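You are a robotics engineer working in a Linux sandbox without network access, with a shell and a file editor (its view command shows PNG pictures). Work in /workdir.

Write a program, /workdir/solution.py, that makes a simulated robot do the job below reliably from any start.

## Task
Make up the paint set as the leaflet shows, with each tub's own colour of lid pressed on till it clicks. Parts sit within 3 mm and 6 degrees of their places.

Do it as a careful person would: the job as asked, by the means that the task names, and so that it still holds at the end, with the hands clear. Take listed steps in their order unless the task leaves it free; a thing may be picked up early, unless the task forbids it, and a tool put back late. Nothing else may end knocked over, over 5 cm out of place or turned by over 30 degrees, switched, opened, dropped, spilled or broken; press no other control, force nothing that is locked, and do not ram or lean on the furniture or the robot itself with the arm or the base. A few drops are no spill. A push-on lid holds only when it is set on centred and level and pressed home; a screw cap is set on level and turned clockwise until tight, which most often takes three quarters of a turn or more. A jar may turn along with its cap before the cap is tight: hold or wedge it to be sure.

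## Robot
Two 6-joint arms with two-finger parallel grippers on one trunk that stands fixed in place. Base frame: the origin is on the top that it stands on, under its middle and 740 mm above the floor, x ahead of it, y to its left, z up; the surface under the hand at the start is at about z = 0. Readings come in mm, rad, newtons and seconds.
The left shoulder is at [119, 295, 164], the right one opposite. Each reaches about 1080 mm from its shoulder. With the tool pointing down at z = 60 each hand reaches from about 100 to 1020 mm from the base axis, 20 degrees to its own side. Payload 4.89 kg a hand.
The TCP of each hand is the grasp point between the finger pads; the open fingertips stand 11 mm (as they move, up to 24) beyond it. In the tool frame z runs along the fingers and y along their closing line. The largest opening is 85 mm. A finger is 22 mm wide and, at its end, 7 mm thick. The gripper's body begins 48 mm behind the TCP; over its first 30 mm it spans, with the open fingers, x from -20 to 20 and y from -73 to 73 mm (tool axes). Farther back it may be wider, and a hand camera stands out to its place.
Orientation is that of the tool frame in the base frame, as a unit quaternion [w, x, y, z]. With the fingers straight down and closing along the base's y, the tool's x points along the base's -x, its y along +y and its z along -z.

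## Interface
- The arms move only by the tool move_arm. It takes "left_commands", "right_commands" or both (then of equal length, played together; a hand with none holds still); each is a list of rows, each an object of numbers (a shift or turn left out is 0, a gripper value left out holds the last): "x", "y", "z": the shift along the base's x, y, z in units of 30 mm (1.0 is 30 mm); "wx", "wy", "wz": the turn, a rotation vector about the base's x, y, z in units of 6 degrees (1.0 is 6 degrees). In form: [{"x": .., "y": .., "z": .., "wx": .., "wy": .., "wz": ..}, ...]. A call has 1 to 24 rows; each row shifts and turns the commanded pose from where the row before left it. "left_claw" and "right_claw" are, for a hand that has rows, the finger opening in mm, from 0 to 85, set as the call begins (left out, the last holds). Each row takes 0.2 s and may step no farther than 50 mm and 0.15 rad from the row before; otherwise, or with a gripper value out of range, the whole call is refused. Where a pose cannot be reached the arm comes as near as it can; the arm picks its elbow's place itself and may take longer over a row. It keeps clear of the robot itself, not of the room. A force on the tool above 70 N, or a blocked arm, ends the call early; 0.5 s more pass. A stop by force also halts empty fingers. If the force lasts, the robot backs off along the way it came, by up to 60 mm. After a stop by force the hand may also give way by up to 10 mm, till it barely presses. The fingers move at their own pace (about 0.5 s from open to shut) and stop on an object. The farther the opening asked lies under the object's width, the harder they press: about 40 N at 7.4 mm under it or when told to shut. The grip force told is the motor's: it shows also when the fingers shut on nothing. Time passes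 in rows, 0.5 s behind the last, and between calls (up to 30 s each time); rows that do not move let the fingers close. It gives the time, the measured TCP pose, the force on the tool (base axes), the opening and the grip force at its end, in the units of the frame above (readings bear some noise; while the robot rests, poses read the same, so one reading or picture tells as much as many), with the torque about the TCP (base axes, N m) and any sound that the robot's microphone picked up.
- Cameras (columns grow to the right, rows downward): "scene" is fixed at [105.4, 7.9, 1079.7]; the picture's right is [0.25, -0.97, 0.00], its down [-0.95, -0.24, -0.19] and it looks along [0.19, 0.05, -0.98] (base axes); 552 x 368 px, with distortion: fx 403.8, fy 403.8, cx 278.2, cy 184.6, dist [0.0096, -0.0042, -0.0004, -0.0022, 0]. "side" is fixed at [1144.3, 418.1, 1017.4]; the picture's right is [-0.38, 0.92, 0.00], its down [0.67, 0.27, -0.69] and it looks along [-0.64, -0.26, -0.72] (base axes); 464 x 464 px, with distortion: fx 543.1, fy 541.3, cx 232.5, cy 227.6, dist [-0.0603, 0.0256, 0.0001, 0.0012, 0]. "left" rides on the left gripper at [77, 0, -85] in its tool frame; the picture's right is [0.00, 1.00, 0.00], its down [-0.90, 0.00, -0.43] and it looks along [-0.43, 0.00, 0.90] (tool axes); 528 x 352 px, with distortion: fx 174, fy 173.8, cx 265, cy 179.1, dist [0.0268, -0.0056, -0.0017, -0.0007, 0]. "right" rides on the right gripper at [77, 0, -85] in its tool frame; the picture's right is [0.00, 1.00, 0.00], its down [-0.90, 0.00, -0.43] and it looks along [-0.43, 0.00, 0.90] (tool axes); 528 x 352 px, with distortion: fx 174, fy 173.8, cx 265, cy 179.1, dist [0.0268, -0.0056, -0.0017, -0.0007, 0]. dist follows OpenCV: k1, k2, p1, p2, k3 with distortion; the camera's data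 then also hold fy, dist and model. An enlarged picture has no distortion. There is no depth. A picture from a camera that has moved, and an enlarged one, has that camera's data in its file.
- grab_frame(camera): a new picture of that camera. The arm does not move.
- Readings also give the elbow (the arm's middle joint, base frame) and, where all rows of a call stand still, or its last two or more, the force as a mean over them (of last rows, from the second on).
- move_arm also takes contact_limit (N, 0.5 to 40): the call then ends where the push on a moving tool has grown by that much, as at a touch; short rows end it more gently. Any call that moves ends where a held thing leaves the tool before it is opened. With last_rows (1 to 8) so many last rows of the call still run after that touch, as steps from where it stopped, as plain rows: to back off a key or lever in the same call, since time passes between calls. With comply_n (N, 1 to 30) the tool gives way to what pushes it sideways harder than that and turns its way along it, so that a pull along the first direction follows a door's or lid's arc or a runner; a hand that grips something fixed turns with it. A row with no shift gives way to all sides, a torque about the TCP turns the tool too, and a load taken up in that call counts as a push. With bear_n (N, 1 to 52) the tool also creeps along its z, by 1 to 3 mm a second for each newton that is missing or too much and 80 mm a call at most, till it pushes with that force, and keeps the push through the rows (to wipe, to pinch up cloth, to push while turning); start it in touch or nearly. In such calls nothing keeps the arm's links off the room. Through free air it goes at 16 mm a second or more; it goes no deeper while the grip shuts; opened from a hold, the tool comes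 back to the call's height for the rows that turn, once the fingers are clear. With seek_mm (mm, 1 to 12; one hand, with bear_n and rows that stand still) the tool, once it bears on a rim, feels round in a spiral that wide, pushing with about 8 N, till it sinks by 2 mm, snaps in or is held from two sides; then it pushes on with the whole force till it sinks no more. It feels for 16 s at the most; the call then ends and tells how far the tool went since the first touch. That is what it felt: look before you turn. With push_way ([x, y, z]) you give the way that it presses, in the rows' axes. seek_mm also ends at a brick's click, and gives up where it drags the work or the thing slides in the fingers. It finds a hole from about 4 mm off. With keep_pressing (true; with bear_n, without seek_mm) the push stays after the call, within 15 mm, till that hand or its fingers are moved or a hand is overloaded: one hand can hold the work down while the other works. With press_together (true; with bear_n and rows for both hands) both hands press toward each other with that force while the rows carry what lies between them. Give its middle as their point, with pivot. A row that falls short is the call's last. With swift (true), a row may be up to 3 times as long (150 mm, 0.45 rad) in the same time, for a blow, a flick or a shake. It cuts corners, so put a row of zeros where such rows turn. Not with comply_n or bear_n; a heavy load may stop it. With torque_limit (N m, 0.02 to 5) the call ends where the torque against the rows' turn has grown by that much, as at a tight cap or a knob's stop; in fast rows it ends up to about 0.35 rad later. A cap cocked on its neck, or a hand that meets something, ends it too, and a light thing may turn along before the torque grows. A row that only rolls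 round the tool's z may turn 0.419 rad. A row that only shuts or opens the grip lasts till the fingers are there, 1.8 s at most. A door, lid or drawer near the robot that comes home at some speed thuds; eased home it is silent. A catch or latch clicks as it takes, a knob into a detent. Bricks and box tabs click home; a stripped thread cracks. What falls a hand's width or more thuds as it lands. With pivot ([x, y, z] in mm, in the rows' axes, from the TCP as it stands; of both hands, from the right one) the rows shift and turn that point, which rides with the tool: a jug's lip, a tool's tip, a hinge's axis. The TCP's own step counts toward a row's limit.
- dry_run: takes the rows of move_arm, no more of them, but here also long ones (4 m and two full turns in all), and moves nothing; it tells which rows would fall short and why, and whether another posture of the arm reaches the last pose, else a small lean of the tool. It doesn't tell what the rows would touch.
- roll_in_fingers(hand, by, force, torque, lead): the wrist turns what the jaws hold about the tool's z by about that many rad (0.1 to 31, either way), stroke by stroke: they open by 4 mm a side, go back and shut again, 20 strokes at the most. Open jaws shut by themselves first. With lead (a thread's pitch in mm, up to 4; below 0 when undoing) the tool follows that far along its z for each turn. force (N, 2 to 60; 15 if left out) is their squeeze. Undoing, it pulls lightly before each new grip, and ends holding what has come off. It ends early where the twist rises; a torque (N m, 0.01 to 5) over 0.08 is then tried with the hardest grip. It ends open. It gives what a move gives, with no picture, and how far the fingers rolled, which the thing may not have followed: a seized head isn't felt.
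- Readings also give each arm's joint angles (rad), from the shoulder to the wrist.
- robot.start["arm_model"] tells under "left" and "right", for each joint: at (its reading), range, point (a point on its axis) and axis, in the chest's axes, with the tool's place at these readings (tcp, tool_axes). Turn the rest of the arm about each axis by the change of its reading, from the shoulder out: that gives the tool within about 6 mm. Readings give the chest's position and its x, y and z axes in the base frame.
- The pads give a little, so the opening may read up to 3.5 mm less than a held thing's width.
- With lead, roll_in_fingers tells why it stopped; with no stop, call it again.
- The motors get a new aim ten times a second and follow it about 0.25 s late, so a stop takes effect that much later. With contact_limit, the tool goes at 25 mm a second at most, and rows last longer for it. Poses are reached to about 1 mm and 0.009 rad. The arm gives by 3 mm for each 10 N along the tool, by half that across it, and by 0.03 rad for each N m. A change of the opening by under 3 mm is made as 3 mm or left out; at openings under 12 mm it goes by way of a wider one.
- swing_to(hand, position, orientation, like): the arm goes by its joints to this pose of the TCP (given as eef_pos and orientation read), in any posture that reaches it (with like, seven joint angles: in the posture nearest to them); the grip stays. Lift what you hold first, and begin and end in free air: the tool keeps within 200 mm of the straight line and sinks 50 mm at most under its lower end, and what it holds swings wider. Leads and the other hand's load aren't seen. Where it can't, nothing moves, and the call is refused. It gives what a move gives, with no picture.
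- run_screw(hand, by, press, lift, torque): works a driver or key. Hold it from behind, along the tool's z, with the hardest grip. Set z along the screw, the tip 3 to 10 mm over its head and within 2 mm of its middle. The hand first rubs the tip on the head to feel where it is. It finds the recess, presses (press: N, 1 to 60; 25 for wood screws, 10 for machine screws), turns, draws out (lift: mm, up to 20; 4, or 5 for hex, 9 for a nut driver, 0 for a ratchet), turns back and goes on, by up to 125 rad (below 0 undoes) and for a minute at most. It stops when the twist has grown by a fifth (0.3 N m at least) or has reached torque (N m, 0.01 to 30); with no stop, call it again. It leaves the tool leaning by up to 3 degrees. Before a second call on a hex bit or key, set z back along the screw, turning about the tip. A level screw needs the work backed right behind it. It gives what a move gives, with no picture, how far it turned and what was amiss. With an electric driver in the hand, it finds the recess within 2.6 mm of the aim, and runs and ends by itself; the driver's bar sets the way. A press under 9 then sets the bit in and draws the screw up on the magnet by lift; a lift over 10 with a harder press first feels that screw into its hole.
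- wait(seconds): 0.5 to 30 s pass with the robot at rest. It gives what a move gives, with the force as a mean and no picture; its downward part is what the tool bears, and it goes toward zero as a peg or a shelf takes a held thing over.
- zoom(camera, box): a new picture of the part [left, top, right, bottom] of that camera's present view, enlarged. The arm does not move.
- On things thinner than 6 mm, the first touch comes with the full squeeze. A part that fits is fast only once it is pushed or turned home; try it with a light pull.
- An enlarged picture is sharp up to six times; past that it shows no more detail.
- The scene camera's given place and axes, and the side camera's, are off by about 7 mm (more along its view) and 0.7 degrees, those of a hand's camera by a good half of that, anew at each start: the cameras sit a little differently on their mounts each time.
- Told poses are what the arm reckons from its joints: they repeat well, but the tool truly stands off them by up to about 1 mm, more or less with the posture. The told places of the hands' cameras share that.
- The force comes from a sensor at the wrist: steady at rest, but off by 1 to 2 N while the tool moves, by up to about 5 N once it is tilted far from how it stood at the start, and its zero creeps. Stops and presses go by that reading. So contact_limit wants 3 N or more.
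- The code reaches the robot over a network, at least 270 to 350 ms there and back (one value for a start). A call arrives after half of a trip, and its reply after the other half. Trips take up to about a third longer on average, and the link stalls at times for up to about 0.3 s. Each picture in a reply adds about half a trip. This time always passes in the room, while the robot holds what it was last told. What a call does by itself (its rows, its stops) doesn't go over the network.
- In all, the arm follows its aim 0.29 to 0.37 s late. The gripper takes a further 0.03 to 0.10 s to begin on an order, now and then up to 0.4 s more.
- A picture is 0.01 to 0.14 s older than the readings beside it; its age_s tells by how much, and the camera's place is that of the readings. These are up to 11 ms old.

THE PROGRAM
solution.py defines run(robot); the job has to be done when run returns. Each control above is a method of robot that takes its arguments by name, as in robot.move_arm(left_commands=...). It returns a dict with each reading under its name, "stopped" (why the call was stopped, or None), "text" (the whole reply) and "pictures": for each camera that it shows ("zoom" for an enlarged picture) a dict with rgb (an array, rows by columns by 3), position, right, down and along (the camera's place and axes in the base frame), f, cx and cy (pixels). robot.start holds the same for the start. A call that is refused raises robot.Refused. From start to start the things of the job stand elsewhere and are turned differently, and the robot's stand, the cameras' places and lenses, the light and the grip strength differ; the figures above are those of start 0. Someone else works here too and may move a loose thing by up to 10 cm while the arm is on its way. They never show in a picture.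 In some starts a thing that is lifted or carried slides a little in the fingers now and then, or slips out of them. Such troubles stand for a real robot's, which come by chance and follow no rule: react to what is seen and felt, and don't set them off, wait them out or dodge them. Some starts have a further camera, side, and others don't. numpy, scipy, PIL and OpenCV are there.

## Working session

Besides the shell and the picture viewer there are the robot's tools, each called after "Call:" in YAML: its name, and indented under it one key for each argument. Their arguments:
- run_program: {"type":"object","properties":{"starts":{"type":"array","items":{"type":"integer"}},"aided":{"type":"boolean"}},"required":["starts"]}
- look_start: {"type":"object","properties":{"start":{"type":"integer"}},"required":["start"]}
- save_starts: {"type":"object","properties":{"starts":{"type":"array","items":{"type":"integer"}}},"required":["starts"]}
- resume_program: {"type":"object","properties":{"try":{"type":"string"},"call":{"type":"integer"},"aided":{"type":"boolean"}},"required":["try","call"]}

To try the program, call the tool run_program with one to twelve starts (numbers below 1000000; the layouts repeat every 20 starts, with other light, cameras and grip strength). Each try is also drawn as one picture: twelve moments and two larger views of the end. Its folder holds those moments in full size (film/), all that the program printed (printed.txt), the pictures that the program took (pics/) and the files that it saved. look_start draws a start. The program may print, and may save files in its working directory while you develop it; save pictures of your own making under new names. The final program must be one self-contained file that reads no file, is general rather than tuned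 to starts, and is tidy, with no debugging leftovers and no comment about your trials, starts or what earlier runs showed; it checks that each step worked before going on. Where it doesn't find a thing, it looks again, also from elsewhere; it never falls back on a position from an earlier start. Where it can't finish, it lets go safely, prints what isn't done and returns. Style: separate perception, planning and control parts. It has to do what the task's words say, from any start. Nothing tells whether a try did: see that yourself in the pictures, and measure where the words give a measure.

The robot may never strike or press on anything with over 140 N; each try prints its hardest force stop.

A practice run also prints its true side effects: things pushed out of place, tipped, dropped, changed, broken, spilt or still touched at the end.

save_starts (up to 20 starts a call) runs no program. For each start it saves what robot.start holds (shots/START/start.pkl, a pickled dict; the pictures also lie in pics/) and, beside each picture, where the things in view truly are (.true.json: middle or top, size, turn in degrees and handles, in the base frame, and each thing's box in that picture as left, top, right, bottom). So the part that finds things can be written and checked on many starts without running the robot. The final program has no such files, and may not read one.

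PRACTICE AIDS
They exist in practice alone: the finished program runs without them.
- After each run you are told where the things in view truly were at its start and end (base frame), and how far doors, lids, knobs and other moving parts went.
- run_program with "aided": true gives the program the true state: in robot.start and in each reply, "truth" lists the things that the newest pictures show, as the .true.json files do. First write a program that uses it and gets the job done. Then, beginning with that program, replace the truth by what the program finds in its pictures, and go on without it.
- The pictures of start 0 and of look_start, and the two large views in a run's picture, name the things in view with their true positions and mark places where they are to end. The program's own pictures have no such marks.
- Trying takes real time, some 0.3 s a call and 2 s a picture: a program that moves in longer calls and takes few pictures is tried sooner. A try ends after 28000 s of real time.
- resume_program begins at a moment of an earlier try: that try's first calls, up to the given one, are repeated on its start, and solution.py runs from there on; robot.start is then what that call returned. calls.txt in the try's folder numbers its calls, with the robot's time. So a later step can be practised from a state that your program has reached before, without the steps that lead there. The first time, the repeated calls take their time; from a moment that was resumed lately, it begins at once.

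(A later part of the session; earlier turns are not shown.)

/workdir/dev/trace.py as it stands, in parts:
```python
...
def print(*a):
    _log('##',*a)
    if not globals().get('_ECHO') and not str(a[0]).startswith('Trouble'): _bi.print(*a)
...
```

View /workdir/runs/021_start16/film.png

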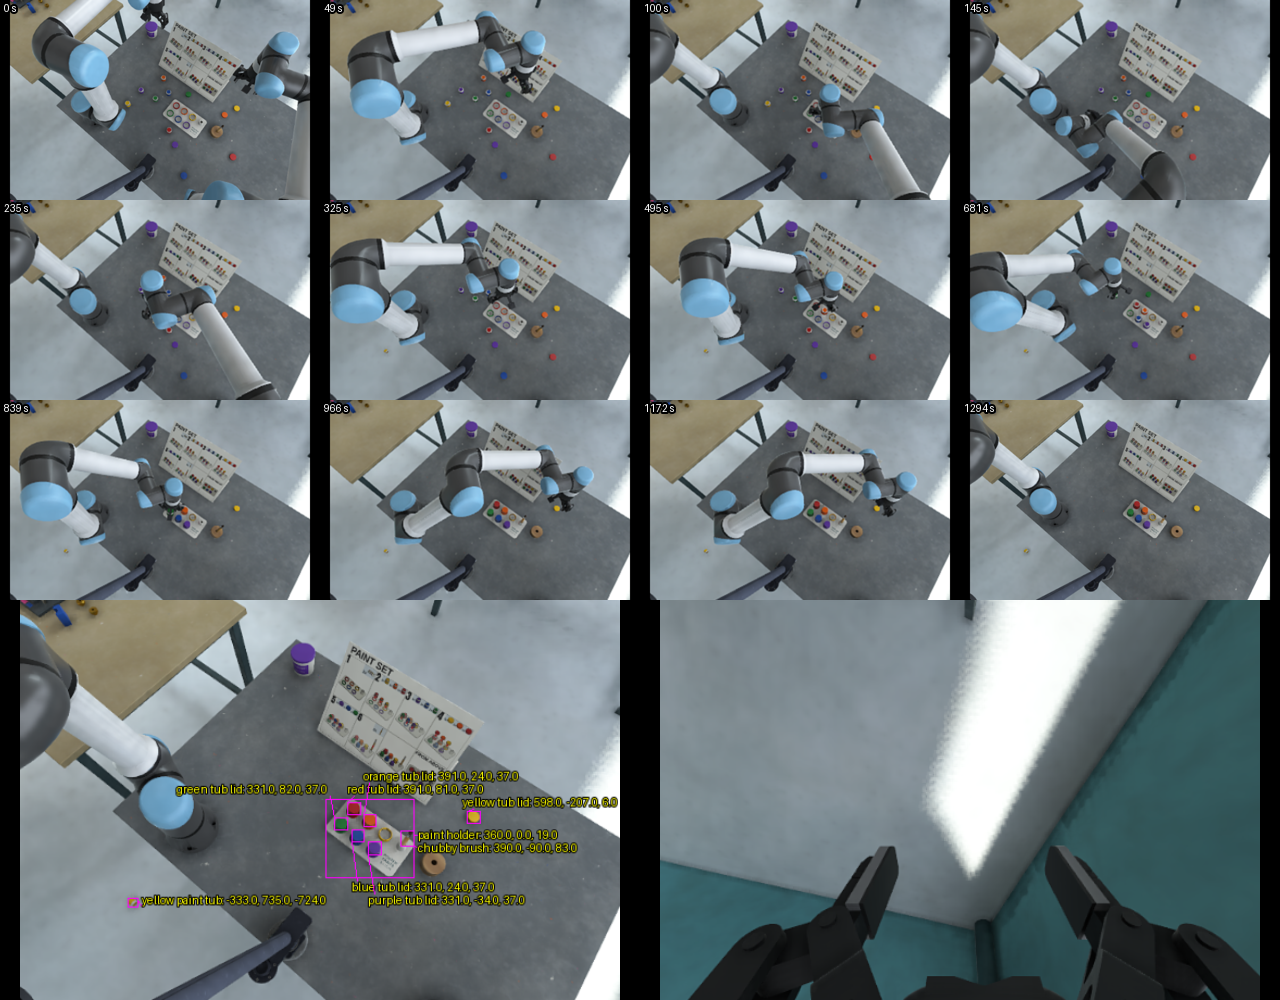

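```bash
cd /workdir && ls runs/021_start16 && ls runs/021_start16/pics | head -60 && head -80 runs/021_start16/calls.txt | cut -c1-220
```

```text
calls.txt
film
film.png
pics
printed.txt
solution.py
000_left.json
000_left.png
000_right.json
000_right.png
000_scene.json
000_scene.png
000_side.json
000_side.png
011_scene.json
011_scene.png
012_zoom.json
012_zoom.png
013_zoom.json
013_zoom.png
014_zoom.json
014_zoom.png
015_zoom.json
015_zoom.png
023_left.json
023_left.png
037_zoom.json
037_zoom.png
041_zoom.json
041_zoom.png
044_zoom.json
044_zoom.png
048_zoom.json
048_zoom.png
052_right.json
052_right.png
056_zoom.json
056_zoom.png
069_right.json
069_right.png
073_zoom.json
073_zoom.png
076_zoom.json
076_zoom.png
080_zoom.json
080_zoom.png
084_zoom.json
084_zoom.png
091_zoom.json
091_zoom.png
100_right.json
100_right.png
104_zoom.json
104_zoom.png
108_zoom.json
108_zoom.png
112_zoom.json
112_zoom.png
116_right.json
116_right.png
120_zoom.json
120_zoom.png
135_right.json
135_right.png
138_zoom.json
138_zoom.png
1 1.7 s move_arm
2 3.3 s move_arm
3 3.8 s dry_run
4 9.7 s move_arm
5 13.5 s move_arm
6 14.0 s dry_run
7 20.0 s move_arm
8 24.9 s move_arm
9 25.3 s grab_frame
10 26.5 s zoom
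11 27.0 s zoom
12 27.5 s zoom
13 28.1 s zoom
14 37.5 s dry_run
15 43.4 s move_arm
16 49.2 s move_arm
17 50.6 s move_arm
18 51.0 s grab_frame
19 58.1 s dry_run
20 63.8 s move_arm
21 69.6 s move_arm
22 70.8 s move_arm
23 71.5 s dry_run
24 77.3 s move_arm
25 83.0 s move_arm
26 84.9 s move_arm
27 85.2 s zoom
28 85.9 s dry_run
29 89.5 s move_arm
30 89.8 s zoom
31 90.6 s dry_run
32 94.2 s move_arm
33 94.6 s zoom
34 95.2 s dry_run
35 98.8 s move_arm
36 99.1 s zoom
37 100.0 s dry_run
38 103.3 s move_arm
39 103.7 s grab_frame
40 104.8 s dry_run
41 107.0 s move_arm
42 107.4 s zoom
43 108.2 s dry_run
44 109.4 s move_arm
45 113.2 s move_arm
46 115.1 s move_arm
47 116.9 s move_arm
48 117.3 s dry_run
49 119.8 s move_arm
50 121.2 s move_arm
51 121.7 s dry_run
52 124.0 s move_arm
53 124.4 s grab_frame
54 125.4 s dry_run
55 127.2 s move_arm
56 127.5 s zoom
57 128.1 s dry_run
58 131.7 s move_arm
59 132.0 s zoom
60 132.5 s dry_run
61 136.3 s move_arm
62 136.6 s zoom
63 141.6 s dry_run
64 144.6 s move_arm
65 145.0 s zoom
66 146.1 s dry_run
67 147.3 s move_arm
68 151.1 s move_arm
69 153.1 s move_arm
70 154.9 s move_arm
71 155.2 s zoom
72 155.9 s dry_run
73 160.9 s move_arm
74 165.1 s move_arm
75 167.1 s move_arm
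76 168.7 s move_arm
77 169.1 s dry_run
78 173.4 s move_arm
79 173.8 s grab_frame
80 175.0 s dry_run
```

```bash
cd /workdir && sed -n 80,130p runs/021_start16/calls.txt | cut -c1-220 | tr '\n' ';'; echo; cat dev/mont.py; ls runs/021_start16/pics | grep png | sed -n 1,60p | tr '\n' ' '; cat runs/021_start16/printed.txt
```

```text
80 175.0 s dry_run;81 178.6 s move_arm;82 178.9 s zoom;83 179.6 s dry_run;84 183.2 s move_arm;85 183.4 s zoom;86 184.0 s dry_run;87 189.8 s move_arm;88 190.9 s move_arm;89 191.3 s zoom;90 198.1 s dry_run;91 203.1 s move_arm;92 203.4 s grab_frame;93 207.0 s dry_run;94 209.0 s move_arm;95 209.4 s zoom;96 212.5 s dry_run;97 213.7 s move_arm;98 217.5 s move_arm;99 219.5 s move_arm;100 221.3 s move_arm;101 221.8 s dry_run;102 224.2 s move_arm;103 228.3 s move_arm;104 230.3 s move_arm;105 231.9 s move_arm;106 232.3 s dry_run;107 234.5 s move_arm;108 234.9 s grab_frame;109 235.9 s dry_run;110 239.5 s move_arm;111 239.8 s zoom;112 240.3 s dry_run;113 244.0 s move_arm;114 244.3 s zoom;115 244.9 s dry_run;116 250.8 s move_arm;117 252.0 s move_arm;118 252.3 s zoom;119 256.3 s dry_run;120 261.5 s move_arm;121 261.9 s grab_frame;122 262.9 s dry_run;123 264.9 s move_arm;124 265.3 s zoom;125 266.2 s dry_run;126 267.4 s move_arm;127 271.2 s move_arm;128 273.2 s move_arm;129 274.9 s move_arm;130 275.3 s zoom;
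import sys, cv2, numpy as np
def montage(files, out, cols=2, scale=1.0, labels=True):
    ims=[]
    for f in files:
        im = cv2.imread(f) if isinstance(f,str) else f
        if im is None: continue
        if scale!=1: im=cv2.resize(im,None,fx=scale,fy=scale,interpolation=cv2.INTER_CUBIC if scale>1 else cv2.INTER_AREA)
        if labels and isinstance(f,str): cv2.putText(im,f[-34:],(4,14),0,0.45,(0,255,255),1)
        ims.append(im)
    h=max(i.shape[0] for i in ims); w=max(i.shape[1] for i in ims)
    rows=(len(ims)+cols-1)//cols
    M=np.zeros((rows*h,cols*w,3),np.uint8)
    for k,i in enumerate(ims):
        r,c=divmod(k,cols); M[r*h:r*h+i.shape[0],c*w:c*w+i.shape[1]]=i
    cv2.imwrite(out,M)
if __name__=='__main__':
    montage(sys.argv[4:],sys.argv[1],int(sys.argv[2]),float(sys.argv[3]))
000_left.png 000_right.png 000_scene.png 000_side.png 011_scene.png 012_zoom.png 013_zoom.png 014_zoom.png 015_zoom.png 023_left.png 037_zoom.png 041_zoom.png 044_zoom.png 048_zoom.png 052_right.png 056_zoom.png 069_right.png 073_zoom.png 076_zoom.png 080_zoom.png 084_zoom.png 091_zoom.png 100_right.png 104_zoom.png 108_zoom.png 112_zoom.png 116_right.png 120_zoom.png 135_right.png 138_zoom.png 141_zoom.png 146_zoom.png 149_right.png 153_zoom.png 159_zoom.png 166_right.png 170_right.png 176_scene.png 177_zoom.png 178_zoom.png 179_zoom.png 180_zoom.png 186_zoom.png 189_zoom.png 192_zoom.png 195_zoom.png 200_left.png 203_left.png 206_left.png 209_left.png 213_left.png 216_left.png 219_zoom.png 222_zoom.png 227_zoom.png 231_left.png 235_left.png 241_scene.png 242_zoom.png 243_zoom.png Trouble: the yellow tub slipped out of the fingers.
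Trouble: the yellow tub slipped out of the fingers.
Trouble: the yellow tub was not found.
Trouble: the yellow tub was not found.
Trouble: the blue tub slipped out of the fingers.
Trouble: the blue tub is not as it was seen.
Trouble: the yellow tub was not found.
Trouble: the yellow tub was not found.
Trouble: the yellow tub was not found.
Trouble: the yellow tub was not found.
Not done: yellow tub, yellow lid.
```

```bash
cd /workdir && sed -n 358,400p src/a_model.py; echo ......; sed -n 1,215p src/e_job.py
```

```text
    def shift(self, by):
        self.holder, self.stand = (pose and pose.shifted(by) for pose in (self.holder, self.stand))
        for thing in self.things:
            thing.pose = thing.pose and thing.pose.shifted(by)


# ======================================================================================================================
# Model of the robot
# ======================================================================================================================

POST = [Balls.along(((0, 0, 0), (0, 0, 15), 52), ((0, 0, 50), (0, 0, 100), 26), ((0, 0, 100), (-200, 0, 900), 21)),
        Box.spanning((-120, 74), (-28, 28), (76, 102))]
DOWN = np.diag([-1.0, 1.0, -1.0])
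CAMERA_AXES = rotation(-25.5 * DEG * Y) @ rotation(90 * DEG * Z)
CAMERA = Pose([77, 0, -85], CAMERA_AXES)
WIDE_OPEN = 85


def tool_axes(yaw, pitch=0.0):
    """The axes of a tool that points down, turned by yaw; pitch raises the camera's side."""
    return rotation(yaw * Z) @ DOWN @ rotation(pitch * Y)


def fingertip(gap):
    """How far the fingers reach beyond the TCP."""
    return np.sqrt(57 ** 2 - (gap / 2 - 6) ** 2) - 32.9


def finger_boxes(gap):
    """Pads, finger backs and knuckles, in the tool frame."""
    tip = fingertip(gap)
    return [Box.spanning((-x, x), side * (gap / 2 + np.array(y)), tip - np.array(z)) for side in (-1, 1)
            for x, y, z in ((11, (0, 7.5), (0, 38)), (8, (7.5, 14), (8, 40)), (14, (0, 28), (34, 66)))]


PALM = Box.spanning((-20, 20), (-73, 73), (-78, -48))
HOUSINGS = [Box.spanning((-38, 38), (-38, 38), (-130, -72)), Box.spanning((-54, -30), (-22, 22), (-127, -63)),
            Box.spanning((40, 107), (-18, 18), (-128, -72))]


@lru_cache(maxsize=None)
def hand_skin(gap, snug):
......
# ======================================================================================================================
# The job
# ======================================================================================================================

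ATTEMPTS = 10           # for each part
SAFE_HEIGHT = 420       # of the TCP: over everything on the table
CLEAR_HEIGHT = 130      # of the TCP: over everything but the brush and the leaflet
SQUEEZE = 9             # how far under a part's width the fingers are told to shut
TOUCH, SEAT_PUSH, LID_PUSH, LID_TOP_PUSH = 4, 9, 16, 34


class Job:
    def __init__(self, robot):
        self.link, self.world = Link(robot), World()
        arms = [Arm(side, robot.start['arm_model'][side]['point'][0]) for side in ('left', 'right')]
        self.hands = {arm: Hand(self.link, arm) for arm in arms}
        self.planner = Planner(self.world, arms)
        self.hand = None                    # the hand that is out over the table; the other is parked
        self.scene_shift = np.zeros(3)      # corrects the scene camera's told place
        self.prepared = False

    # ---- Moving ------------------------------------------------------------------------------------------------------

    def go(self, goal, claw=None, height=TRAVEL_HEIGHT, then=()):
        """Take the active hand to the goal by a free way; the poses in then have to be in reach from there."""
        hand, options = self.hand, {}
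        if hand.part:
            load = hand.hold(hand.part.shape.surface)
            height = CARRY_HEIGHT - min((load @ pose.R.T)[:, 2].min() for pose in (hand.aim, goal))
            options = dict(step=28, load=load)
        gap = hand.gap if claw is None else claw
        for path in islice(self.planner.routes(hand.arm, hand.aim, goal, gap, height, **options), 5):
            if hand.reaches(path + list(then)):
                return hand.travel(path + [goal], claw)
        for pose in [goal, *then]:
            self.planner.refuse(hand.arm, pose)
        raise Blocked(f'the {hand.side} hand has no free way to {goal.p.round()}')

    def park(self):
        if self.hand:
            self.go(self.hand.arm.parked(), height=280)
            self.hand = None

    def use(self, arm):
        """Make this arm's hand the active one."""
        if self.hand is not self.hands[arm]:
            self.park()
            self.hand = self.hands[arm]
        return self.hand

    def lookouts(self, point, height, slant, count):
        """Visit poses that look at the point, with the active hand if that has enough of them."""
        arms = sorted(self.hands, key=lambda arm: (self.hands[arm] is not self.hand, abs(norm(point - arm.foot) - 520)))
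        for arm in arms[:1] if self.hand and self.hand.part else arms:
            goals = self.planner.lookouts(arm, self.hands[arm].aim, point, height, slant, count)
            if len(goals) == count:
                self.use(arm)
                if self.prepared and not self.hand.calibrated:
                    self.calibrate()
                for goal in goals:
                    self.go(goal, None if self.hand.part else WIDE_OPEN, height=goal.p[2])
                    yield goal
                return

    # ---- Looking -----------------------------------------------------------------------------------------------------

    def look(self, point=None, factor=1):
        view, tool = self.hand.look(point, factor)
        view.screens += self.screens(self.hand.arm)
        return view, tool

    def screens(self, but=None):
        stand = [STAND.within(self.world.stand).grown(4)] if self.world.stand else []
        return stand + POST + [solid for arm, solid in self.planner.parked.items() if arm is not but]

    def glance(self):
        """Bring the world up to date with all that the active hand's camera sees. Gives whether it sees the holder."""
        return take_in([self.look()[0]], self.world)

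    def survey(self):
        """Park, and look at the whole table through the scene camera."""
        self.park()
        picture = self.link.picture('scene')
        full = View(picture, told_pose(picture).shifted(self.scene_shift), [])
        self.world.stand = locate_stand([full]) or self.world.stand
        corners = full.project(np.array(list(product((0, 620), (-470, 470), [0]))))
        low, high = np.maximum(corners.min(0), 0), np.minimum(corners.max(0), full.size)
        views = []
        for first in product((0, 0.44), repeat=2):
            box = [*(low + np.array(first) * (high - low)), *(low + (np.array(first) + 0.56) * (high - low))]
            views.append(View(self.link.picture('scene', box), full.pose, self.screens()))
        return views

    def sweep(self, near):
        """Views through a hand's camera from above all of the table, beginning near a point."""
        points = np.array(list(product((170.0, 400.0), (-300.0, 0.0, 300.0), [0.0])))
        for point in points[np.argsort(norm(points - near))]:
            for _ in self.lookouts(point, 300, 10 * DEG, 1):
                yield [self.look()[0]]

    def wider_views(self, near):
        """Views of the table, first round a point and then farther and farther off."""
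        for _ in self.lookouts(near * [1, 1, 0], 220, 15 * DEG, 2):
            yield [self.look()[0]]
        if not (self.hand and self.hand.part):
            yield self.survey()
        yield from self.sweep(near)

    def calibrate(self):
        """Find how the active hand's camera truly sits, from views of the holder's rings."""
        hand, world = self.hand, self.world
        for _ in range(3):
            tools, fits = [], []
            goals = self.planner.lookouts(hand.arm, hand.aim, world.holder(14 * Z), 130, 12 * DEG, 4)
            for goal in goals:
                self.go(goal, WIDE_OPEN, height=goal.p[2] if tools else TRAVEL_HEIGHT)
                view, tool = self.look(world.holder(14 * Z), 2.2)
                fit = locate_holder([view], world, np.array([10, 10, 10, 0.02, 0.02, 0.1]))
                if fit:
                    tools.append(tool)
                    fits.append(fit)
            if len(fits) >= 3:
                camera, holder, misfit = calibrate(tools, fits, CAMERA)
                if misfit < 0.8:
                    hand.camera, hand.calibrated, world.holder = camera, True, holder
                    return
            self.glance()
        raise Trouble(f"the {hand.side} hand's camera could not be calibrated")

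    def align(self, views):
        """Correct the scene camera's views, and what was found in them, by what a hand's camera sees from high up."""
        world, second = self.world, World()
        for more in self.sweep(world.holder.p if world.holder else 300 * X):
            take_in(more, second)
            if (shift := world.offset_to(second)) is not None:
                world.shift(shift)
                self.scene_shift = self.scene_shift + shift
                for view in views:
                    view.pose = view.pose.shifted(shift)
                return

    def prepare(self):
        """Clear the view and find the things."""
        world = self.world
        for hand in self.hands.values():
            hand.shift(max(SAFE_HEIGHT - hand.aim.p[2], 0) * Z, step=40)
        for hand in self.hands.values():
            self.hand = hand
            self.park()
        views = self.survey()
        take_in(views, world)
        self.align(views)
        if not world.stand:
            world.stand = locate_stand([self.look()[0] for _ in self.lookouts(400 * X, SAFE_HEIGHT, 10 * DEG, 2)])
        sweep = self.sweep(300 * X)
        while (world.missing() or not world.holder) and (more := next(sweep, None)):
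            take_in(more, world)
        if not world.holder:
            raise Trouble('the holder was not found')
        world.strangers = [Balls.along((place, place + 60 * Z, 55)) for area, place in locate_strays(views, world)
                           if area > 1600 and all(norm(place - body.middle) > 110 for body in world.bodies())]
        self.prepared = True

    def search(self, part):
        """Look for a part whose place is not known: at stray patches of its colour, and where it may have sunk in."""
        world, tried = self.world, []
        near = 300 * X if part.hint is None else part.hint
        for views in self.wider_views(near):
            take_in(views, world)
            if part.pose:
                return
            strays = locate_strays(views, world, [part.colour])
            strays.sort(key=lambda stray: norm(stray[1] - near) - min(stray[0], 400))
            holes = [hole(part.shape.middle) for hole in world.holes(part) if norm((near - hole.p)[:2]) < 50]
            for hint in [place for _, place in strays[:2]] + holes:
                if all(norm(hint - other) > 15 for other in tried):
                    tried.append(hint)
                    if self.examine(part, hint):
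                        return
        raise Stuck(f'the {part.name} was not found')

    def examine(self, part, hint):
        """Find out from several sides how the part lies near the hint."""
        height, slant, factor = (200, 36 * DEG, 2.2) if part.shape is BRUSH else (115, 28 * DEG, 3)
        views = [self.look(hint, factor)[0] for _ in self.lookouts(hint, height, slant, 3)]
        pose = views and locate_upset(views, self.world, part, hint)
        if pose:
            part.sightings = 2 if part.hint is not None and norm(pose.p - part.hint) < 5 else 1
            part.upset = pose.lean > 10 * DEG or pose.p[2] > 4
            self.world.move(part, pose if part.upset else Pose(pose(part.shape.middle) * [1, 1, 0]))
        return bool(pose)

    def measure(self, part):
        """Refine the place of the part under the hand. Gives whether it was there."""
        world = self.world
        view, _ = self.look(part.at(part.pose).middle, 2.5)
        thing = world.block if part is world.brush and world.brush_in_block and world.block.pose else part
        others = [] if thing is world.block else world.bodies(without=part)
        was = thing.pose
        _, quality, guess = spot(view, thing.at(was), others, 20)
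        if quality > 0.5:
            others = [part.at(guess @ world.brush_in_block)] if thing is world.block else others
            fit = fit_level([view], thing, guess, others)
            if fit.support > 0.6:
                world.move(thing, fit.pose)
                return True
        if part.sightings >= (1 if np.isnan(quality) else 2):
            return True
        self.glance()
        if norm(thing.pose.p - was.p) < 10:
            part.pose, part.hint, part.upset, thing.pose = None, was.p, thing is part, None
            raise Trouble(f'the {part.name} is not as it was seen')
        return False

    def measure_hold(self, view, tool):
```

```bash
cd /workdir && cat src/d_control.py
```

```text
# ======================================================================================================================
# Control
# ======================================================================================================================

class Trouble(Exception):
    """A step did not work out."""


class Blocked(Trouble):
    """A hand has no free way to a pose."""


class Stuck(Trouble):
    """A part cannot be found or cannot be taken."""


class Link:
    """Calls the robot, and keeps its latest readings and the clicks that it has heard."""

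    def __init__(self, robot):
        self.robot, self.readings, self.clicks = robot, robot.start, 0

    def call(self, name, **arguments):
        try:
            reply = getattr(self.robot, name)(**arguments)
        except self.robot.Refused as refusal:
            raise Trouble(f'{name} was refused: {refusal}') from refusal
        if 'left_eef_pos' in reply:
            self.readings = reply
        self.clicks += sum(line.startswith('heard') and ('snap' in line or 'click' in line)
                           for line in reply['text'].splitlines())
        return reply

    def picture(self, camera, box=None):
        if box is None:
            return self.call('grab_frame', camera=camera)['pictures'][camera]
        return self.call('zoom', camera=camera, box=[int(round(edge)) for edge in box])['pictures']['zoom']


def told_pose(picture):
    left, _, right = np.linalg.svd(np.column_stack([picture['right'], picture['down'], picture['along']]))
    return Pose(picture['position'], left @ right)


def zoom_box(full, pixel, factor):
    """The box in the full view that enlarges it by factor, as nearly round the pixel as the view's borders allow."""
    half = full.size / 2 / factor
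    middle = np.clip(pixel, half, full.size - half)
    return [*(middle - half), *(middle + half)]


class Hand:
    """Drives one arm and its gripper, and takes pictures with its camera."""

    def __init__(self, link, arm):
        self.link, self.arm, self.side = link, arm, arm.side
        self.aim, self.claw = self.measured, WIDE_OPEN
        self.camera, self.calibrated = CAMERA, False
        self.full = View(link.robot.start['pictures'][self.side], CAMERA, [])
        self.part = self.hold = None

    def reading(self, name):
        return self.link.readings[f'{self.side}_{name}']

    @property
    def measured(self):
        w, x, y, z = self.reading('orientation')
        return Pose(self.reading('eef_pos'), Rotation.from_quat([x, y, z, w]).as_matrix())

    @property
    def gap(self):
        return self.reading('finger_gap')

    @property
    def gripping(self):
        return self.gap > self.claw + 2.2

    @property
    def load(self):
        return self.part.at(self.measured @ self.hold)

    def check_grip(self):
        if self.part and not self.gripping:
            raise Trouble(f'the {self.part.name} slipped out of the fingers')

    def is_at(self, pose, distance, turn=4 * DEG):
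        return norm(self.aim.p - pose.p) < distance and norm(rotation_vector(pose.R @ self.aim.R.T)) < turn

    def rows(self, path):
        """The rows that lead the commanded pose along the path."""
        steps = [np.concatenate([(b.p - a.p) / 30, rotation_vector(b.R @ a.R.T) / (6 * DEG)])
                 for a, b in zip([self.aim] + path, path)]
        return [dict(zip(('x', 'y', 'z', 'wx', 'wy', 'wz'), map(float, step))) for step in steps]

    def reaches(self, path):
        """Whether the robot finds the whole path within reach."""
        samples = path[::-(len(path) // 24 + 1)][::-1]
        return 'fall short' not in self.link.call('dry_run', **{f'{self.side}_commands': self.rows(samples)})['text']

    def follow(self, path, claw=None, **limits):
        """Move along the path. Gives whether the robot stopped on the way."""
        self.claw = self.claw if claw is None else claw
        for first in range(0, len(path), 24):
            piece = path[first:first + 24]
            reply = self.link.call('move_arm', **{f'{self.side}_commands': self.rows(piece),
                                                  f'{self.side}_claw': float(self.claw)}, **limits)
            miss, turn = self.measured.p - piece[-1].p, rotation_vector(self.measured.R @ piece[-1].R.T)
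            if reply['stopped'] or norm(miss) > 8 or norm(turn) > 0.06:
                self.aim = self.measured
                return True
            # A reading scatters more than the commanded pose drifts, so it corrects the aim only in part.
            self.aim = piece[-1] if limits else Pose(piece[-1].p + 0.25 * miss, rotation(0.25 * turn) @ piece[-1].R)
        return False

    def travel(self, path, claw=None):
        """Move along a path that has to be free."""
        stopped = self.follow(path, claw)
        self.check_grip()
        if stopped:
            raise Trouble(f'the {self.side} arm was stopped: {self.link.readings["stopped"] or "it fell short"}')

    def shift(self, by, step=30):
        self.travel(straight(self.aim, self.aim.shifted(by), step))

    def feel(self, goal, force, step=4):
        """Move slowly to the goal, or till the push has grown by force. Gives whether it touched."""
        return self.follow(straight(self.aim, goal, step), contact_limit=force)

    def seek(self, force, width):
        """Bear down, and feel round in a spiral of this width till the held part sinks into its seat."""
        self.link.call('move_arm', **{f'{self.side}_commands': self.rows([self.aim] * 3)},
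                       bear_n=force, seek_mm=width, push_way=[0, 0, -1])
        self.aim = self.measured

    def set_claw(self, claw):
        self.follow([self.aim] * 4, claw)

    def look(self, point=None, factor=1):
        """A view through the hand's camera, enlarged round the point if one is given."""
        box = None
        if point is not None:
            box = zoom_box(self.full, self.full.project(point, self.aim @ self.camera), factor)
        picture = self.link.picture(self.side, box)
        tool = Pose(self.measured.p, told_pose(picture).R @ CAMERA.R.T)
        screens = [box.grown(1.5).within(tool) for box in finger_boxes(self.gap) + [PALM]]
        return View(picture, tool @ self.camera, screens + [self.arm.links(tool)]), tool
```

```bash
cd /workdir && P=runs/021_start16/pics; python dev/mont.py tmp/m.png 4 0.72 $P/056_zoom.png $P/069_right.png $P/073_zoom.png $P/084_zoom.png $P/091_zoom.png $P/100_right.png $P/104_zoom.png $P/116_right.png $P/120_zoom.png $P/135_right.png $P/138_zoom.png $P/146_zoom.png $P/149_right.png $P/153_zoom.png $P/159_zoom.png $P/166_right.png $P/170_right.png $P/176_scene.png; sed -n 130,160p runs/021_start16/calls.txt | tr '\n' ';'
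```

```text
130 275.3 s zoom;131 275.9 s dry_run;132 277.9 s move_arm;133 279.3 s move_arm;134 279.7 s dry_run;135 282.1 s move_arm;136 282.5 s grab_frame;137 283.4 s dry_run;138 289.2 s move_arm;139 290.4 s move_arm;140 290.8 s grab_frame;141 291.9 s dry_run;142 297.7 s move_arm;143 304.4 s move_arm;144 307.9 s move_arm;145 308.3 s grab_frame;146 309.3 s zoom;147 309.8 s zoom;148 310.3 s zoom;149 310.8 s zoom;150 312.9 s dry_run;151 318.7 s move_arm;152 324.5 s move_arm;153 326.1 s move_arm;154 326.4 s zoom;155 327.2 s dry_run;156 331.0 s move_arm;157 331.3 s zoom;158 332.0 s dry_run;159 335.8 s move_arm;160 336.1 s zoom;
```

View /workdir/tmp/m.png

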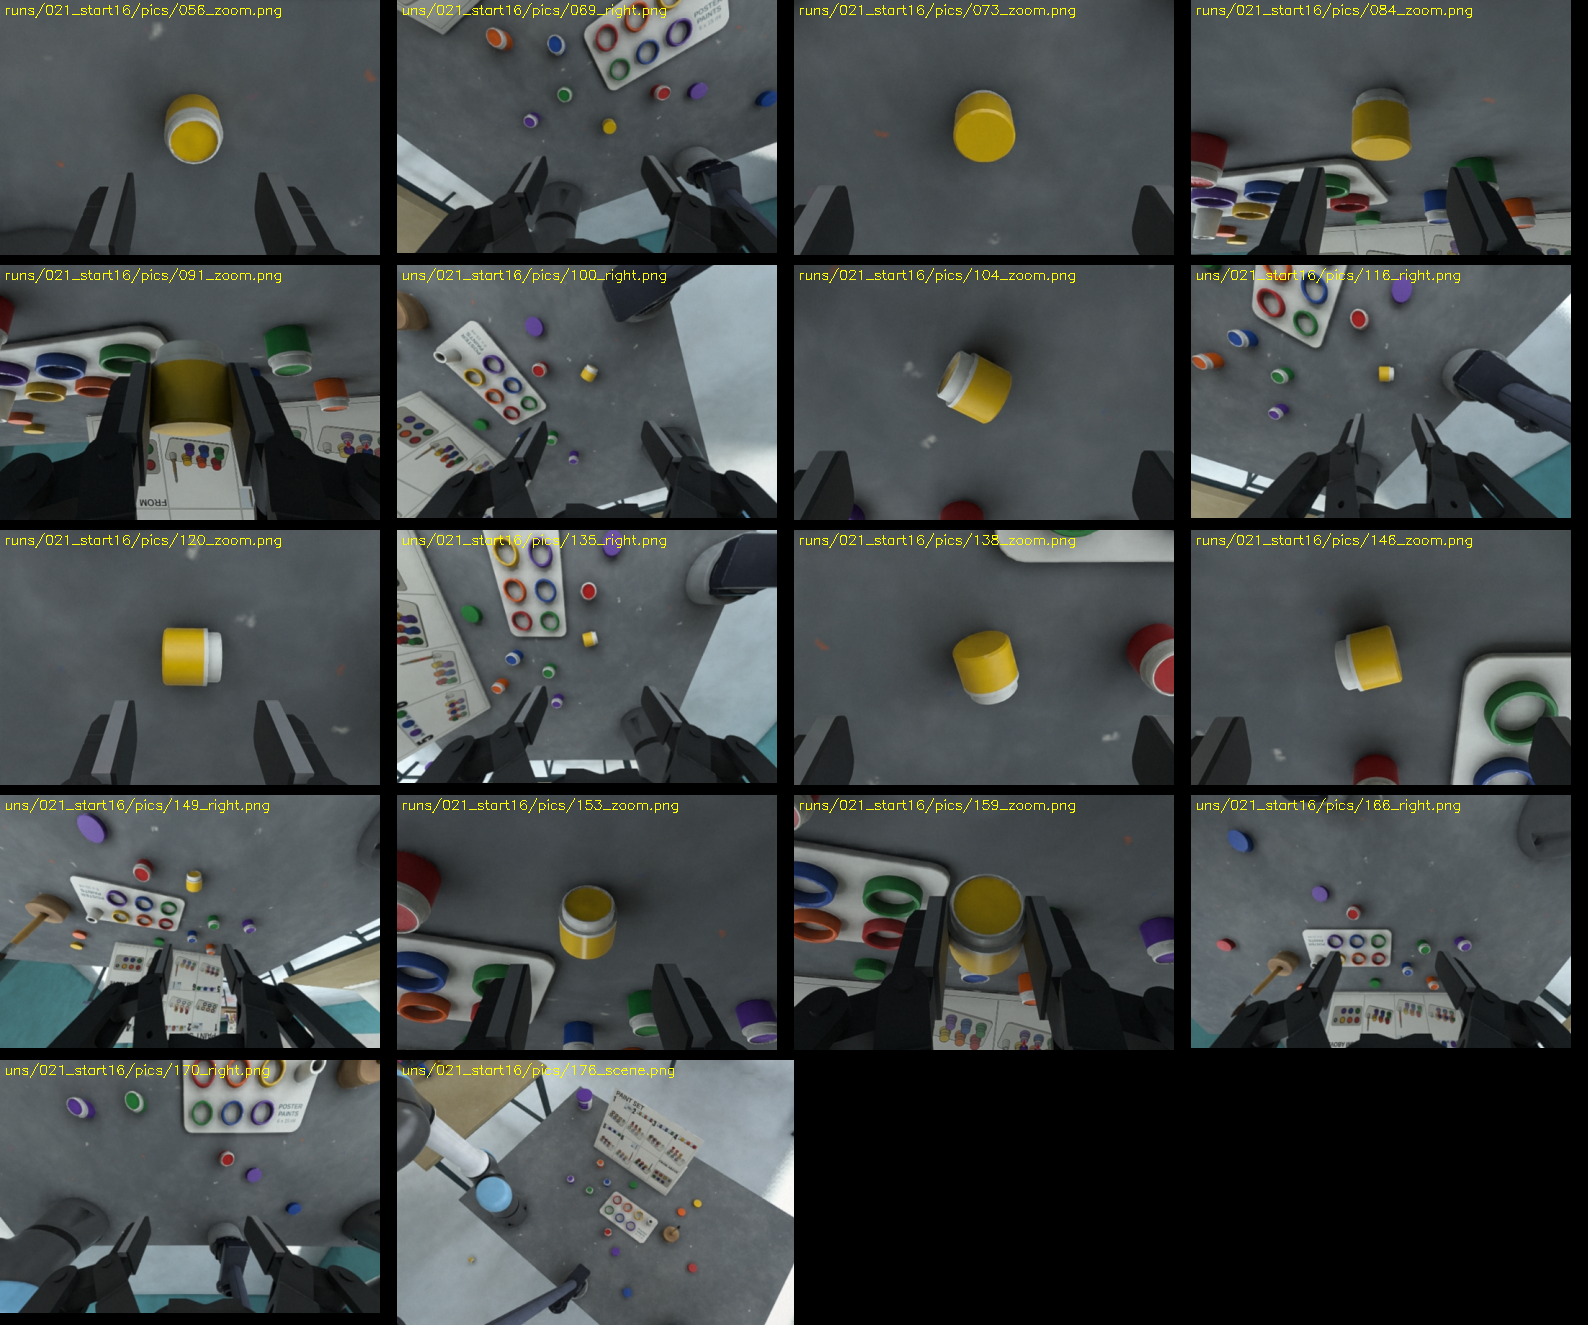

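```bash
cd /workdir && cat src/c_planning.py
```

```text
# ======================================================================================================================
# Planning
# ======================================================================================================================

CARRY_HEIGHT = 56       # of a carried part's lowest point: over the closed tubs
TRAVEL_HEIGHT = 200     # of the empty hand's TCP: over the brush
APPROACH = 55           # the straight run in to a grasp
RETREAT = 70            # and that away from a part that is let go
OVERLAP = 3.5           # how far the fingertips reach past the place where a part is gripped
AMPLE_ROOM = 6
STEEPEST_PITCH = 58 * DEG
YAWS = np.arange(24) * 15 * DEG

# A part that is taken goes to its seat; or onto the table, turned up as far as can be; or just out into the open.
TO_SEAT, TO_TURN_UP, TO_THE_OPEN = range(3)


class Transfer(NamedTuple):
    arm: Arm
    grasp: Pose
    deeper: float       # how far the fingers go on beyond the grasp unless they touch
    width: float
    opening: float
    target: int

    @property
    def ready(self):
        return self.grasp.shifted(-APPROACH * self.grasp.axis)


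def steps_between(start, goal, step):
    return max(int(np.ceil(max(norm(goal.p - start.p) / step, norm(rotation_vector(goal.R @ start.R.T)) / 0.13))), 1)


def straight(start, goal, step=40):
    """Poses on the straight way from start (left out) to goal."""
    count, turn = steps_between(start, goal, step), rotation_vector(goal.R @ start.R.T)
    return [Pose(start.p + t * (goal.p - start.p), rotation(t * turn) @ start.R)
            for t in np.arange(1, count + 1) / count]


def curved(start, goal, foot, bow, winding, step):
    """Poses from start (left out) to goal, bowed to the side, or round the arm's foot if bow is None.

    The tool turns the short way round, and by as many full turns more as winding says.
    """
    leans = [swing(-Z, pose.axis) for pose in (start, goal)]
    yaws = [bearing(-(rotation(-lean) @ pose.R)[:, 0]) for lean, pose in zip(leans, (start, goal))]
    turn = wrap(yaws[1] - yaws[0]) + 2 * np.pi * winding

    def places(t):
        line = start.p + t[:, None] * (goal.p - start.p)
        if bow is not None:
            return line + bow * np.sin(np.pi * t)[:, None] * unit(np.cross(Z, goal.p - start.p))
        radius, angle = (np.interp(t, (0, 1), [f((pose.p - foot)[:2]) for pose in (start, goal)])
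                         for f in (norm, bearing))
        return foot + radius[:, None] * heading(angle) + line * Z

    speed = 20 * norm(np.diff(places(np.linspace(0, 1, 21)), axis=0)).max()
    count = int(max(speed / step, (abs(turn) + norm(leans[1] - leans[0])) / 0.135)) + 1
    ts = np.arange(1, count + 1) / count
    return [Pose(p, rotation(leans[0] + t * (leans[1] - leans[0])) @ tool_axes(yaws[0] + t * turn))
            for t, p in zip(ts, places(ts))]


def upright_pitch(hold):
    """The tool's pitch at which a part that lies in the tool frame at hold stands upright."""
    return np.arctan2(hold.axis[0], -hold.axis[2])


def held_by_ends(hold):
    return abs(hold.axis[1]) > 0.7


def squared(shape, hold):
    """The hold once the pads have centred the part between them and squared it to their faces."""
    if held_by_ends(hold):
        axes, grip = rotation(-np.sign(hold.axis[1]) * 90 * DEG * X), shape.middle
    else:
        axes, grip = rotation(-upright_pitch(hold) * Y) @ DOWN, shape.grip
    return Pose(hold(grip) * [1, 0, 1] - axes @ grip, axes)


def seatable(shape, hold, slack=0.0):
    """Whether the tool leans little enough, when it holds the part upright, to put it in its seat."""
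    return not held_by_ends(hold) and abs(upright_pitch(hold)) < (56 if shape is BRUSH else 27) * DEG + slack


def grasps(part, by_ends, fine):
    """Ways to take the part across its axis or by its ends.

    For each turn of the tool, a list of (cost, tool pose, how far the fingertips stay short of the full overlap).
    """
    shape, axis = part.shape, part.pose.axis
    if by_ends:
        centre, tip, closings = part.pose(shape.middle), fingertip(shape.height), [axis, -axis]
    else:
        level = Y if part.pose.lean < 0.03 else unit(np.cross(Z, axis))
        centre, tip = part.pose(shape.grip), fingertip(shape.width)
        closings = [rotation(spin * DEG * axis) @ level for spin in range(0, 360, 5 if fine else 15)]
    shorts = (0, 3) + (9, 15) * by_ends + (6.5,) * (fine and shape is not BRUSH)
    lowers = (0, 18, 36) if shape is BRUSH else (0,)
    for closing, pitch in product(closings, np.array([0, 12, -12, 24, -24, 35, -35, 45, 54]) * DEG):
        slope, down = abs(closing[2]), unit(closing[2] * closing - Z)
        axes = np.column_stack([np.cross(closing, down), closing, down]) @ rotation(pitch * Y)
        if slope < 0.72 and angle_between(axes[:, 2], -Z) < STEEPEST_PITCH:
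            yield [(5 * abs(pitch) + 8 * slope + 0.25 * abs(aside) + 0.4 * short + 0.2 * lower,
                    Pose(centre - lower * axis - axes @ [aside, 0, tip - OVERLAP + short], axes), short)
                   for aside, short, lower in product((0, 6, -6), shorts, lowers)]


def roomiest(options):
    """From (room, choice) pairs in order of preference: the first with ample room, else the best that fits at all."""
    best, most = None, 0
    for tried, (room, choice) in enumerate(options):
        if room >= AMPLE_ROOM:
            return choice
        if room > most:
            best, most = choice, room
        if best is not None and tried > 150:
            break
    return best


class Planner:
    """Chooses poses and ways for one arm at a time, while the other is parked."""

    def __init__(self, world, arms):
        self.world, self.arms = world, arms
        self.parked = {arm: arm.solid(arm.parked()) for arm in arms}
        self.refused, self.rests = [], []

    def obstacles(self, arm, without=None):
        return self.world.obstacles(without) + [solid for other, solid in self.parked.items() if other is not arm]

    def refuse(self, arm, tool):
        """Note a pose that did not work out."""
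        self.refused.append((arm, tool))

    def forget(self):
        self.refused, self.rests = [], []

    def was_refused(self, arm, tool):
        return any(a is arm and norm(pose.p - tool.p) < 20 and np.trace(pose.R.T @ tool.R) > 2.85
                   for a, pose in self.refused)

    @staticmethod
    def room(arm, tools, gap, obstacles, load=None, snug=False):
        """The least spare room of arm, hand and load at these poses; below 0 where they touch or fall short."""
        skin = hand_skin(round(gap), snug)
        if load is not None:
            skin = Balls(np.concatenate([skin.centres, load]), np.concatenate([skin.radii, np.full(len(load), 3.0)]))
        hands = [Balls(tool(skin.centres), skin.radii) for tool in tools]
        room = Balls.joined(hands).clearance(obstacles, floor=0.5)
        if room < -2:
            return room
        postures = [arm.posture(tool) for tool in tools]
        if None in postures or (abs(np.diff([roll for _, _, roll in postures])) > 2).any():
            return -np.inf
        own = min(hand.clearance([Balls.along(*inner, *outer[:2])]) for hand, (inner, outer, _) in zip(hands, postures))
        links = Balls.joined(Balls.along(*inner[1:], *outer).grown(10) for inner, outer, _ in postures)
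        return min(room, own, links.clearance(obstacles, floor=0)) if own > 0 else -np.inf

    def routes(self, arm, start, goal, gap, height, **carrying):
        """Free ways from start to goal: the direct ones, then those through the middle of the arm's range."""
        yield from islice(self.direct_routes(arm, start, goal, gap, height, **carrying), 3)
        for pan, high in product((0, 45, -45), (280, 200)):
            middle = arm.easy_pose(arm.sign * pan * DEG, 420, high)
            first = next(self.direct_routes(arm, start, middle, gap, min(height, high), **carrying), None)
            if first:
                yield from (first + second for second in
                            islice(self.direct_routes(arm, middle, goal, gap, min(height, high), **carrying), 1))

    def direct_routes(self, arm, start, goal, gap, height, step=40, load=None):
        """Free ways from start to goal, the roomy ones first: straight up to the height or more, across, and down."""
        obstacles, tight = self.obstacles(arm), []
        excused = 0 if arm.posture(start) else 2        # steps in which an arm at its limits gets away from them
        for lift in (0, 40, 90, 150, 230) + (-40, -80, -120) * (load is None):
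            a, b = (pose.shifted(max(height + lift - pose.p[2], 0) * Z) for pose in (start, goal))
            rise, fall = (straight(p, q, step) if norm(p.p - q.p) > 0.1 else [] for p, q in ((start, a), (b, goal)))
            arrival = self.room(arm, [b] + fall, gap, obstacles)
            if arrival < 0 or None in map(arm.posture, rise) and not excused:
                continue
            for bow, winding in product((0, None, 50, -50, 100, -100, 160, -160), (0, 1, -1)):
                across = curved(a, b, arm.foot, bow, winding, step)
                room = self.room(arm, across[excused:-1] or across[-1:], gap, obstacles, load)
                if room > min(4, 0.8 * arrival) * (len(across) > 2):
                    yield rise + across + fall
                elif room > -2:
                    tight.append((room, rise + across + fall))
        yield from (path for _, path in sorted(tight, key=by_score, reverse=True))

    def transfer(self, part, tools, active):
        """How to move the part on: straight to its seat if that can be done. Tools holds each arm's present pose."""
        shape, onward = part.shape, {}
        obstacles = {arm: sorted(self.obstacles(arm, without=part), key=lambda o: o.distance(part.pose.p[None])[0])
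                     for arm in self.arms}

        @lru_cache
        def options(by_ends, snug):
            found = []
            for variants, arm in product(grasps(part, by_ends, snug), self.arms):
                first = variants[0][1]
                if arm.posture(first) and not self.was_refused(arm, first):
                    effort = self.effort(arm, tools[arm], first) + 1.5 * (arm is not active)
                    found += [(cost + effort, arm, grasp, short) for cost, grasp, short in variants]
            return sorted(found, key=by_score)

        def rooms(by_ends, target, spare):
            width, snug = shape.height if by_ends else shape.width, spare < 5
            for _, arm, grasp, short in options(by_ends, snug):
                plan, hold = Transfer(arm, grasp, short, width, width + spare, target), grasp.inverse() @ part.pose
                key = (arm, target, *np.round(hold.p), *np.round(hold.axis, 1))
                if not onward.get(key, True) or target == TO_SEAT and not seatable(shape, hold):
                    continue
                if min(box.distance(hold(shape.surface)).min() for box in [PALM] + HOUSINGS) < 3:
                    continue
                room = self.room(arm, [grasp], width, obstacles[arm], snug=snug)
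                if room > 0:
                    way = [grasp] + straight(grasp, plan.ready, 28) + [grasp.shifted(CARRY_HEIGHT * Z)]
                    room = min(room, self.room(arm, way, plan.opening, obstacles[arm], snug=snug))
                if room > 0 and key not in onward:
                    onward[key] = (self.seating(arm, part, hold, grasp) if target == TO_SEAT else
                                   self.resting(arm, part, hold, grasp, target)) is not None
                yield room if onward.get(key) else -1, plan

        ways = [(False, TO_SEAT), (False, TO_TURN_UP)]
        ways += [(True, TO_THE_OPEN), (False, TO_THE_OPEN)] * (shape is not BRUSH)
        for way, spare in chain(product(ways, (16, 7)), product(ways, [3])):
            if plan := roomiest(rooms(*way, spare)):
                return plan
        return None

    @staticmethod
    def effort(arm, tool, goal):
        """A cost for turning the wrist from the tool's pose to the goal, and for coming near the arm's limits."""
        roll, now = arm.posture(goal)[2], (arm.posture(tool) or (0, 0, 0))[2]
        stretch = max(abs(norm((goal.p - arm.foot)[:2]) - 570) - 240, 0)
        return 0.5 * abs(roll - now) + 0.6 * max(abs(roll) - 2, 0) + 0.04 * stretch

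    def overhead(self, plan):
        """The pose straight over the plan's ready pose, at travel height or as near to it as the arm gets."""
        poses = (plan.ready.shifted(rise * Z) for rise in np.arange(TRAVEL_HEIGHT - plan.ready.p[2], 0, -25))
        obstacles = self.obstacles(plan.arm)
        return next((pose for pose in poses if self.room(plan.arm, [pose], plan.opening, obstacles) > 0), plan.ready)

    def by_effort(self, arm, tool, goals):
        goals = [goal for goal in goals if arm.posture(goal) and not self.was_refused(arm, goal)]
        return sorted(goals, key=lambda goal: self.effort(arm, tool, goal))

    def seating(self, arm, part, hold, tool):
        """The tool's pose that puts the held part in its seat."""
        seat = self.world.holder(part.seat.p)
        obstacles = [o for o in self.obstacles(arm, without=part)
                     if not (isinstance(o, Body) and norm((o.pose.p - seat)[:2]) < 5)]
        axes = [tool_axes(yaw, upright_pitch(hold)) for yaw in YAWS]
        goals = self.by_effort(arm, tool, [Pose(seat - R @ hold.p, R) for R in axes])
        return roomiest((self.room(arm, [goal, goal.shifted((CARRY_HEIGHT - seat[2]) * Z),
                                         goal.shifted(-RETREAT * goal.axis)], part.shape.width + 12, obstacles), goal)
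                        for goal in goals)

    def free_places(self, part, near):
        """Clear places on the table that both arms reach: the handiest first, those used before last."""
        places = np.array(list(product(np.arange(150, 500, 30.0), np.arange(-300, 301, 30.0), [10.0])))
        clear = np.min([o.distance(places) for o in self.world.obstacles(without=part)], axis=0)
        good = (clear > 45) & np.all([abs(norm((places - arm.foot)[:, :2]) - 550) < 210 for arm in self.arms], axis=0)
        cost = norm(places - near) - 4 * np.minimum(clear, 70 + 2 * part.shape.size)
        cost += sum(1000 * (norm(places - rest) < 80) for rest in self.rests)
        chosen = []
        for place in places[good][np.argsort(cost[good])]:
            if all(norm(place - other) > 80 for other in chosen):
                chosen.append(place)
        return chosen[:4]

    def resting(self, arm, part, hold, tool, target):
        """The tool's pose that sets the held part on the table: upright if that can be, else on its side."""
        upright = upright_pitch(hold)
        pitches = [upright - np.sign(upright) * left * DEG for left in (0, 9, 18) if part.shape is not BRUSH]
        if (tool @ hold).lean > 115 * DEG or part.shape is BRUSH or target == TO_THE_OPEN:
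            pitches += [wrap(upright + turn * DEG) for turn in (90, -90, 97, -97)]
        if target == TO_THE_OPEN:
            pitches = [0] if held_by_ends(hold) else pitches + [wrap(upright + np.pi)]
        obstacles = self.obstacles(arm, without=part)
        for pitch in (p for p in pitches if abs(p) < STEEPEST_PITCH):
            for place in self.free_places(part, tool.p):
                goals = []
                for axes in (tool_axes(yaw, pitch) for yaw in YAWS):
                    held = Pose(np.zeros(3), axes) @ hold
                    rest = (place - held(part.shape.middle)) * [1, 1, 0] - part.shape.lowest(held) * Z
                    goals.append(Pose(rest, axes))
                goal = roomiest((min(self.room(arm, [goal, goal.shifted(-RETREAT * goal.axis),
                                                     goal.shifted(CARRY_HEIGHT * Z)], part.shape.width + 12, obstacles),
                                     min(o.distance((goal @ hold)(part.shape.surface)).min() for o in obstacles) - 10),
                                 goal) for goal in self.by_effort(arm, tool, goals))
                if goal:
                    return goal
        return None

    def pressing(self, arm, part, tool, gap):
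        """The tool's pose with the shut fingertips on the seated lid."""
        top = self.world.holder(part.seat(part.shape.height * Z))
        goals = self.by_effort(arm, tool, [Pose(top + fingertip(gap) * Z, tool_axes(yaw)) for yaw in YAWS])
        obstacles = self.obstacles(arm, without=part)
        return roomiest((self.room(arm, [goal, goal.shifted(APPROACH * Z)], gap, obstacles), goal) for goal in goals)

    def lookouts(self, arm, tool, point, height, slant, count):
        """Up to count poses, turned far apart, whose camera sees the point at about this slant from the vertical."""
        obstacles = self.obstacles(arm)
        shifts = [np.zeros(3)] + [r * heading(a) for r in (50, 100, 150) for a in YAWS[::3]]

        def lookout(yaw):
            axes = tool_axes(yaw)
            for lift, shift in product((0, 60), shifts):
                drop = height + lift - CAMERA.p[2] - point[2]
                goal = Pose((point + shift) * [1, 1, 0] + (height + lift) * Z
                            + axes[:, 0] * (drop * np.tan(slant) - CAMERA.p[0]), axes)
                seen = (goal @ CAMERA).local(point)
                in_view = abs(seen[0]) < 0.7 * seen[2] and -0.65 * seen[2] < seen[1] < 0.1 * seen[2]
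                if in_view and self.room(arm, [goal], WIDE_OPEN, obstacles) > AMPLE_ROOM:
                    return goal
            return None

        goals = self.by_effort(arm, tool, [goal for goal in map(lookout, YAWS[::2]) if goal])
        chosen = goals[:1]
        while len(chosen) < min(count, len(goals)):
            chosen.append(min(goals, key=lambda goal: max(goal.R[:, 0] @ other.R[:, 0] for other in chosen)))
        chosen.sort(key=lambda goal: arm.posture(goal)[2])
        return min(chosen, chosen[::-1], key=lambda order: sum(self.effort(arm, tool, goal) for goal in order[:1]))
```

```bash
cd /workdir && cp solution.py tmp/solution_021.py && cp -r src tmp/src_v17 && cat > solution.py <<'EOF'
def run(robot):
    s = robot.start
    print(s['t'], s['right_eef_pos'], s['right_orientation'], s['right_finger_gap'], s['stopped'])
    print(s['text'])
    for i in range(14):
        r = robot.grab_frame(camera='scene' if i % 2 == 0 else 'side')
        for t in r.get('truth', []):
            if 'yellow paint' in str(t.get('name', t)):
                print(r.get('t'), {k: v for k, v in t.items() if k in ('middle', 'turn', 'turned', 'name')})
EOF
```

```text
(no output)
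```

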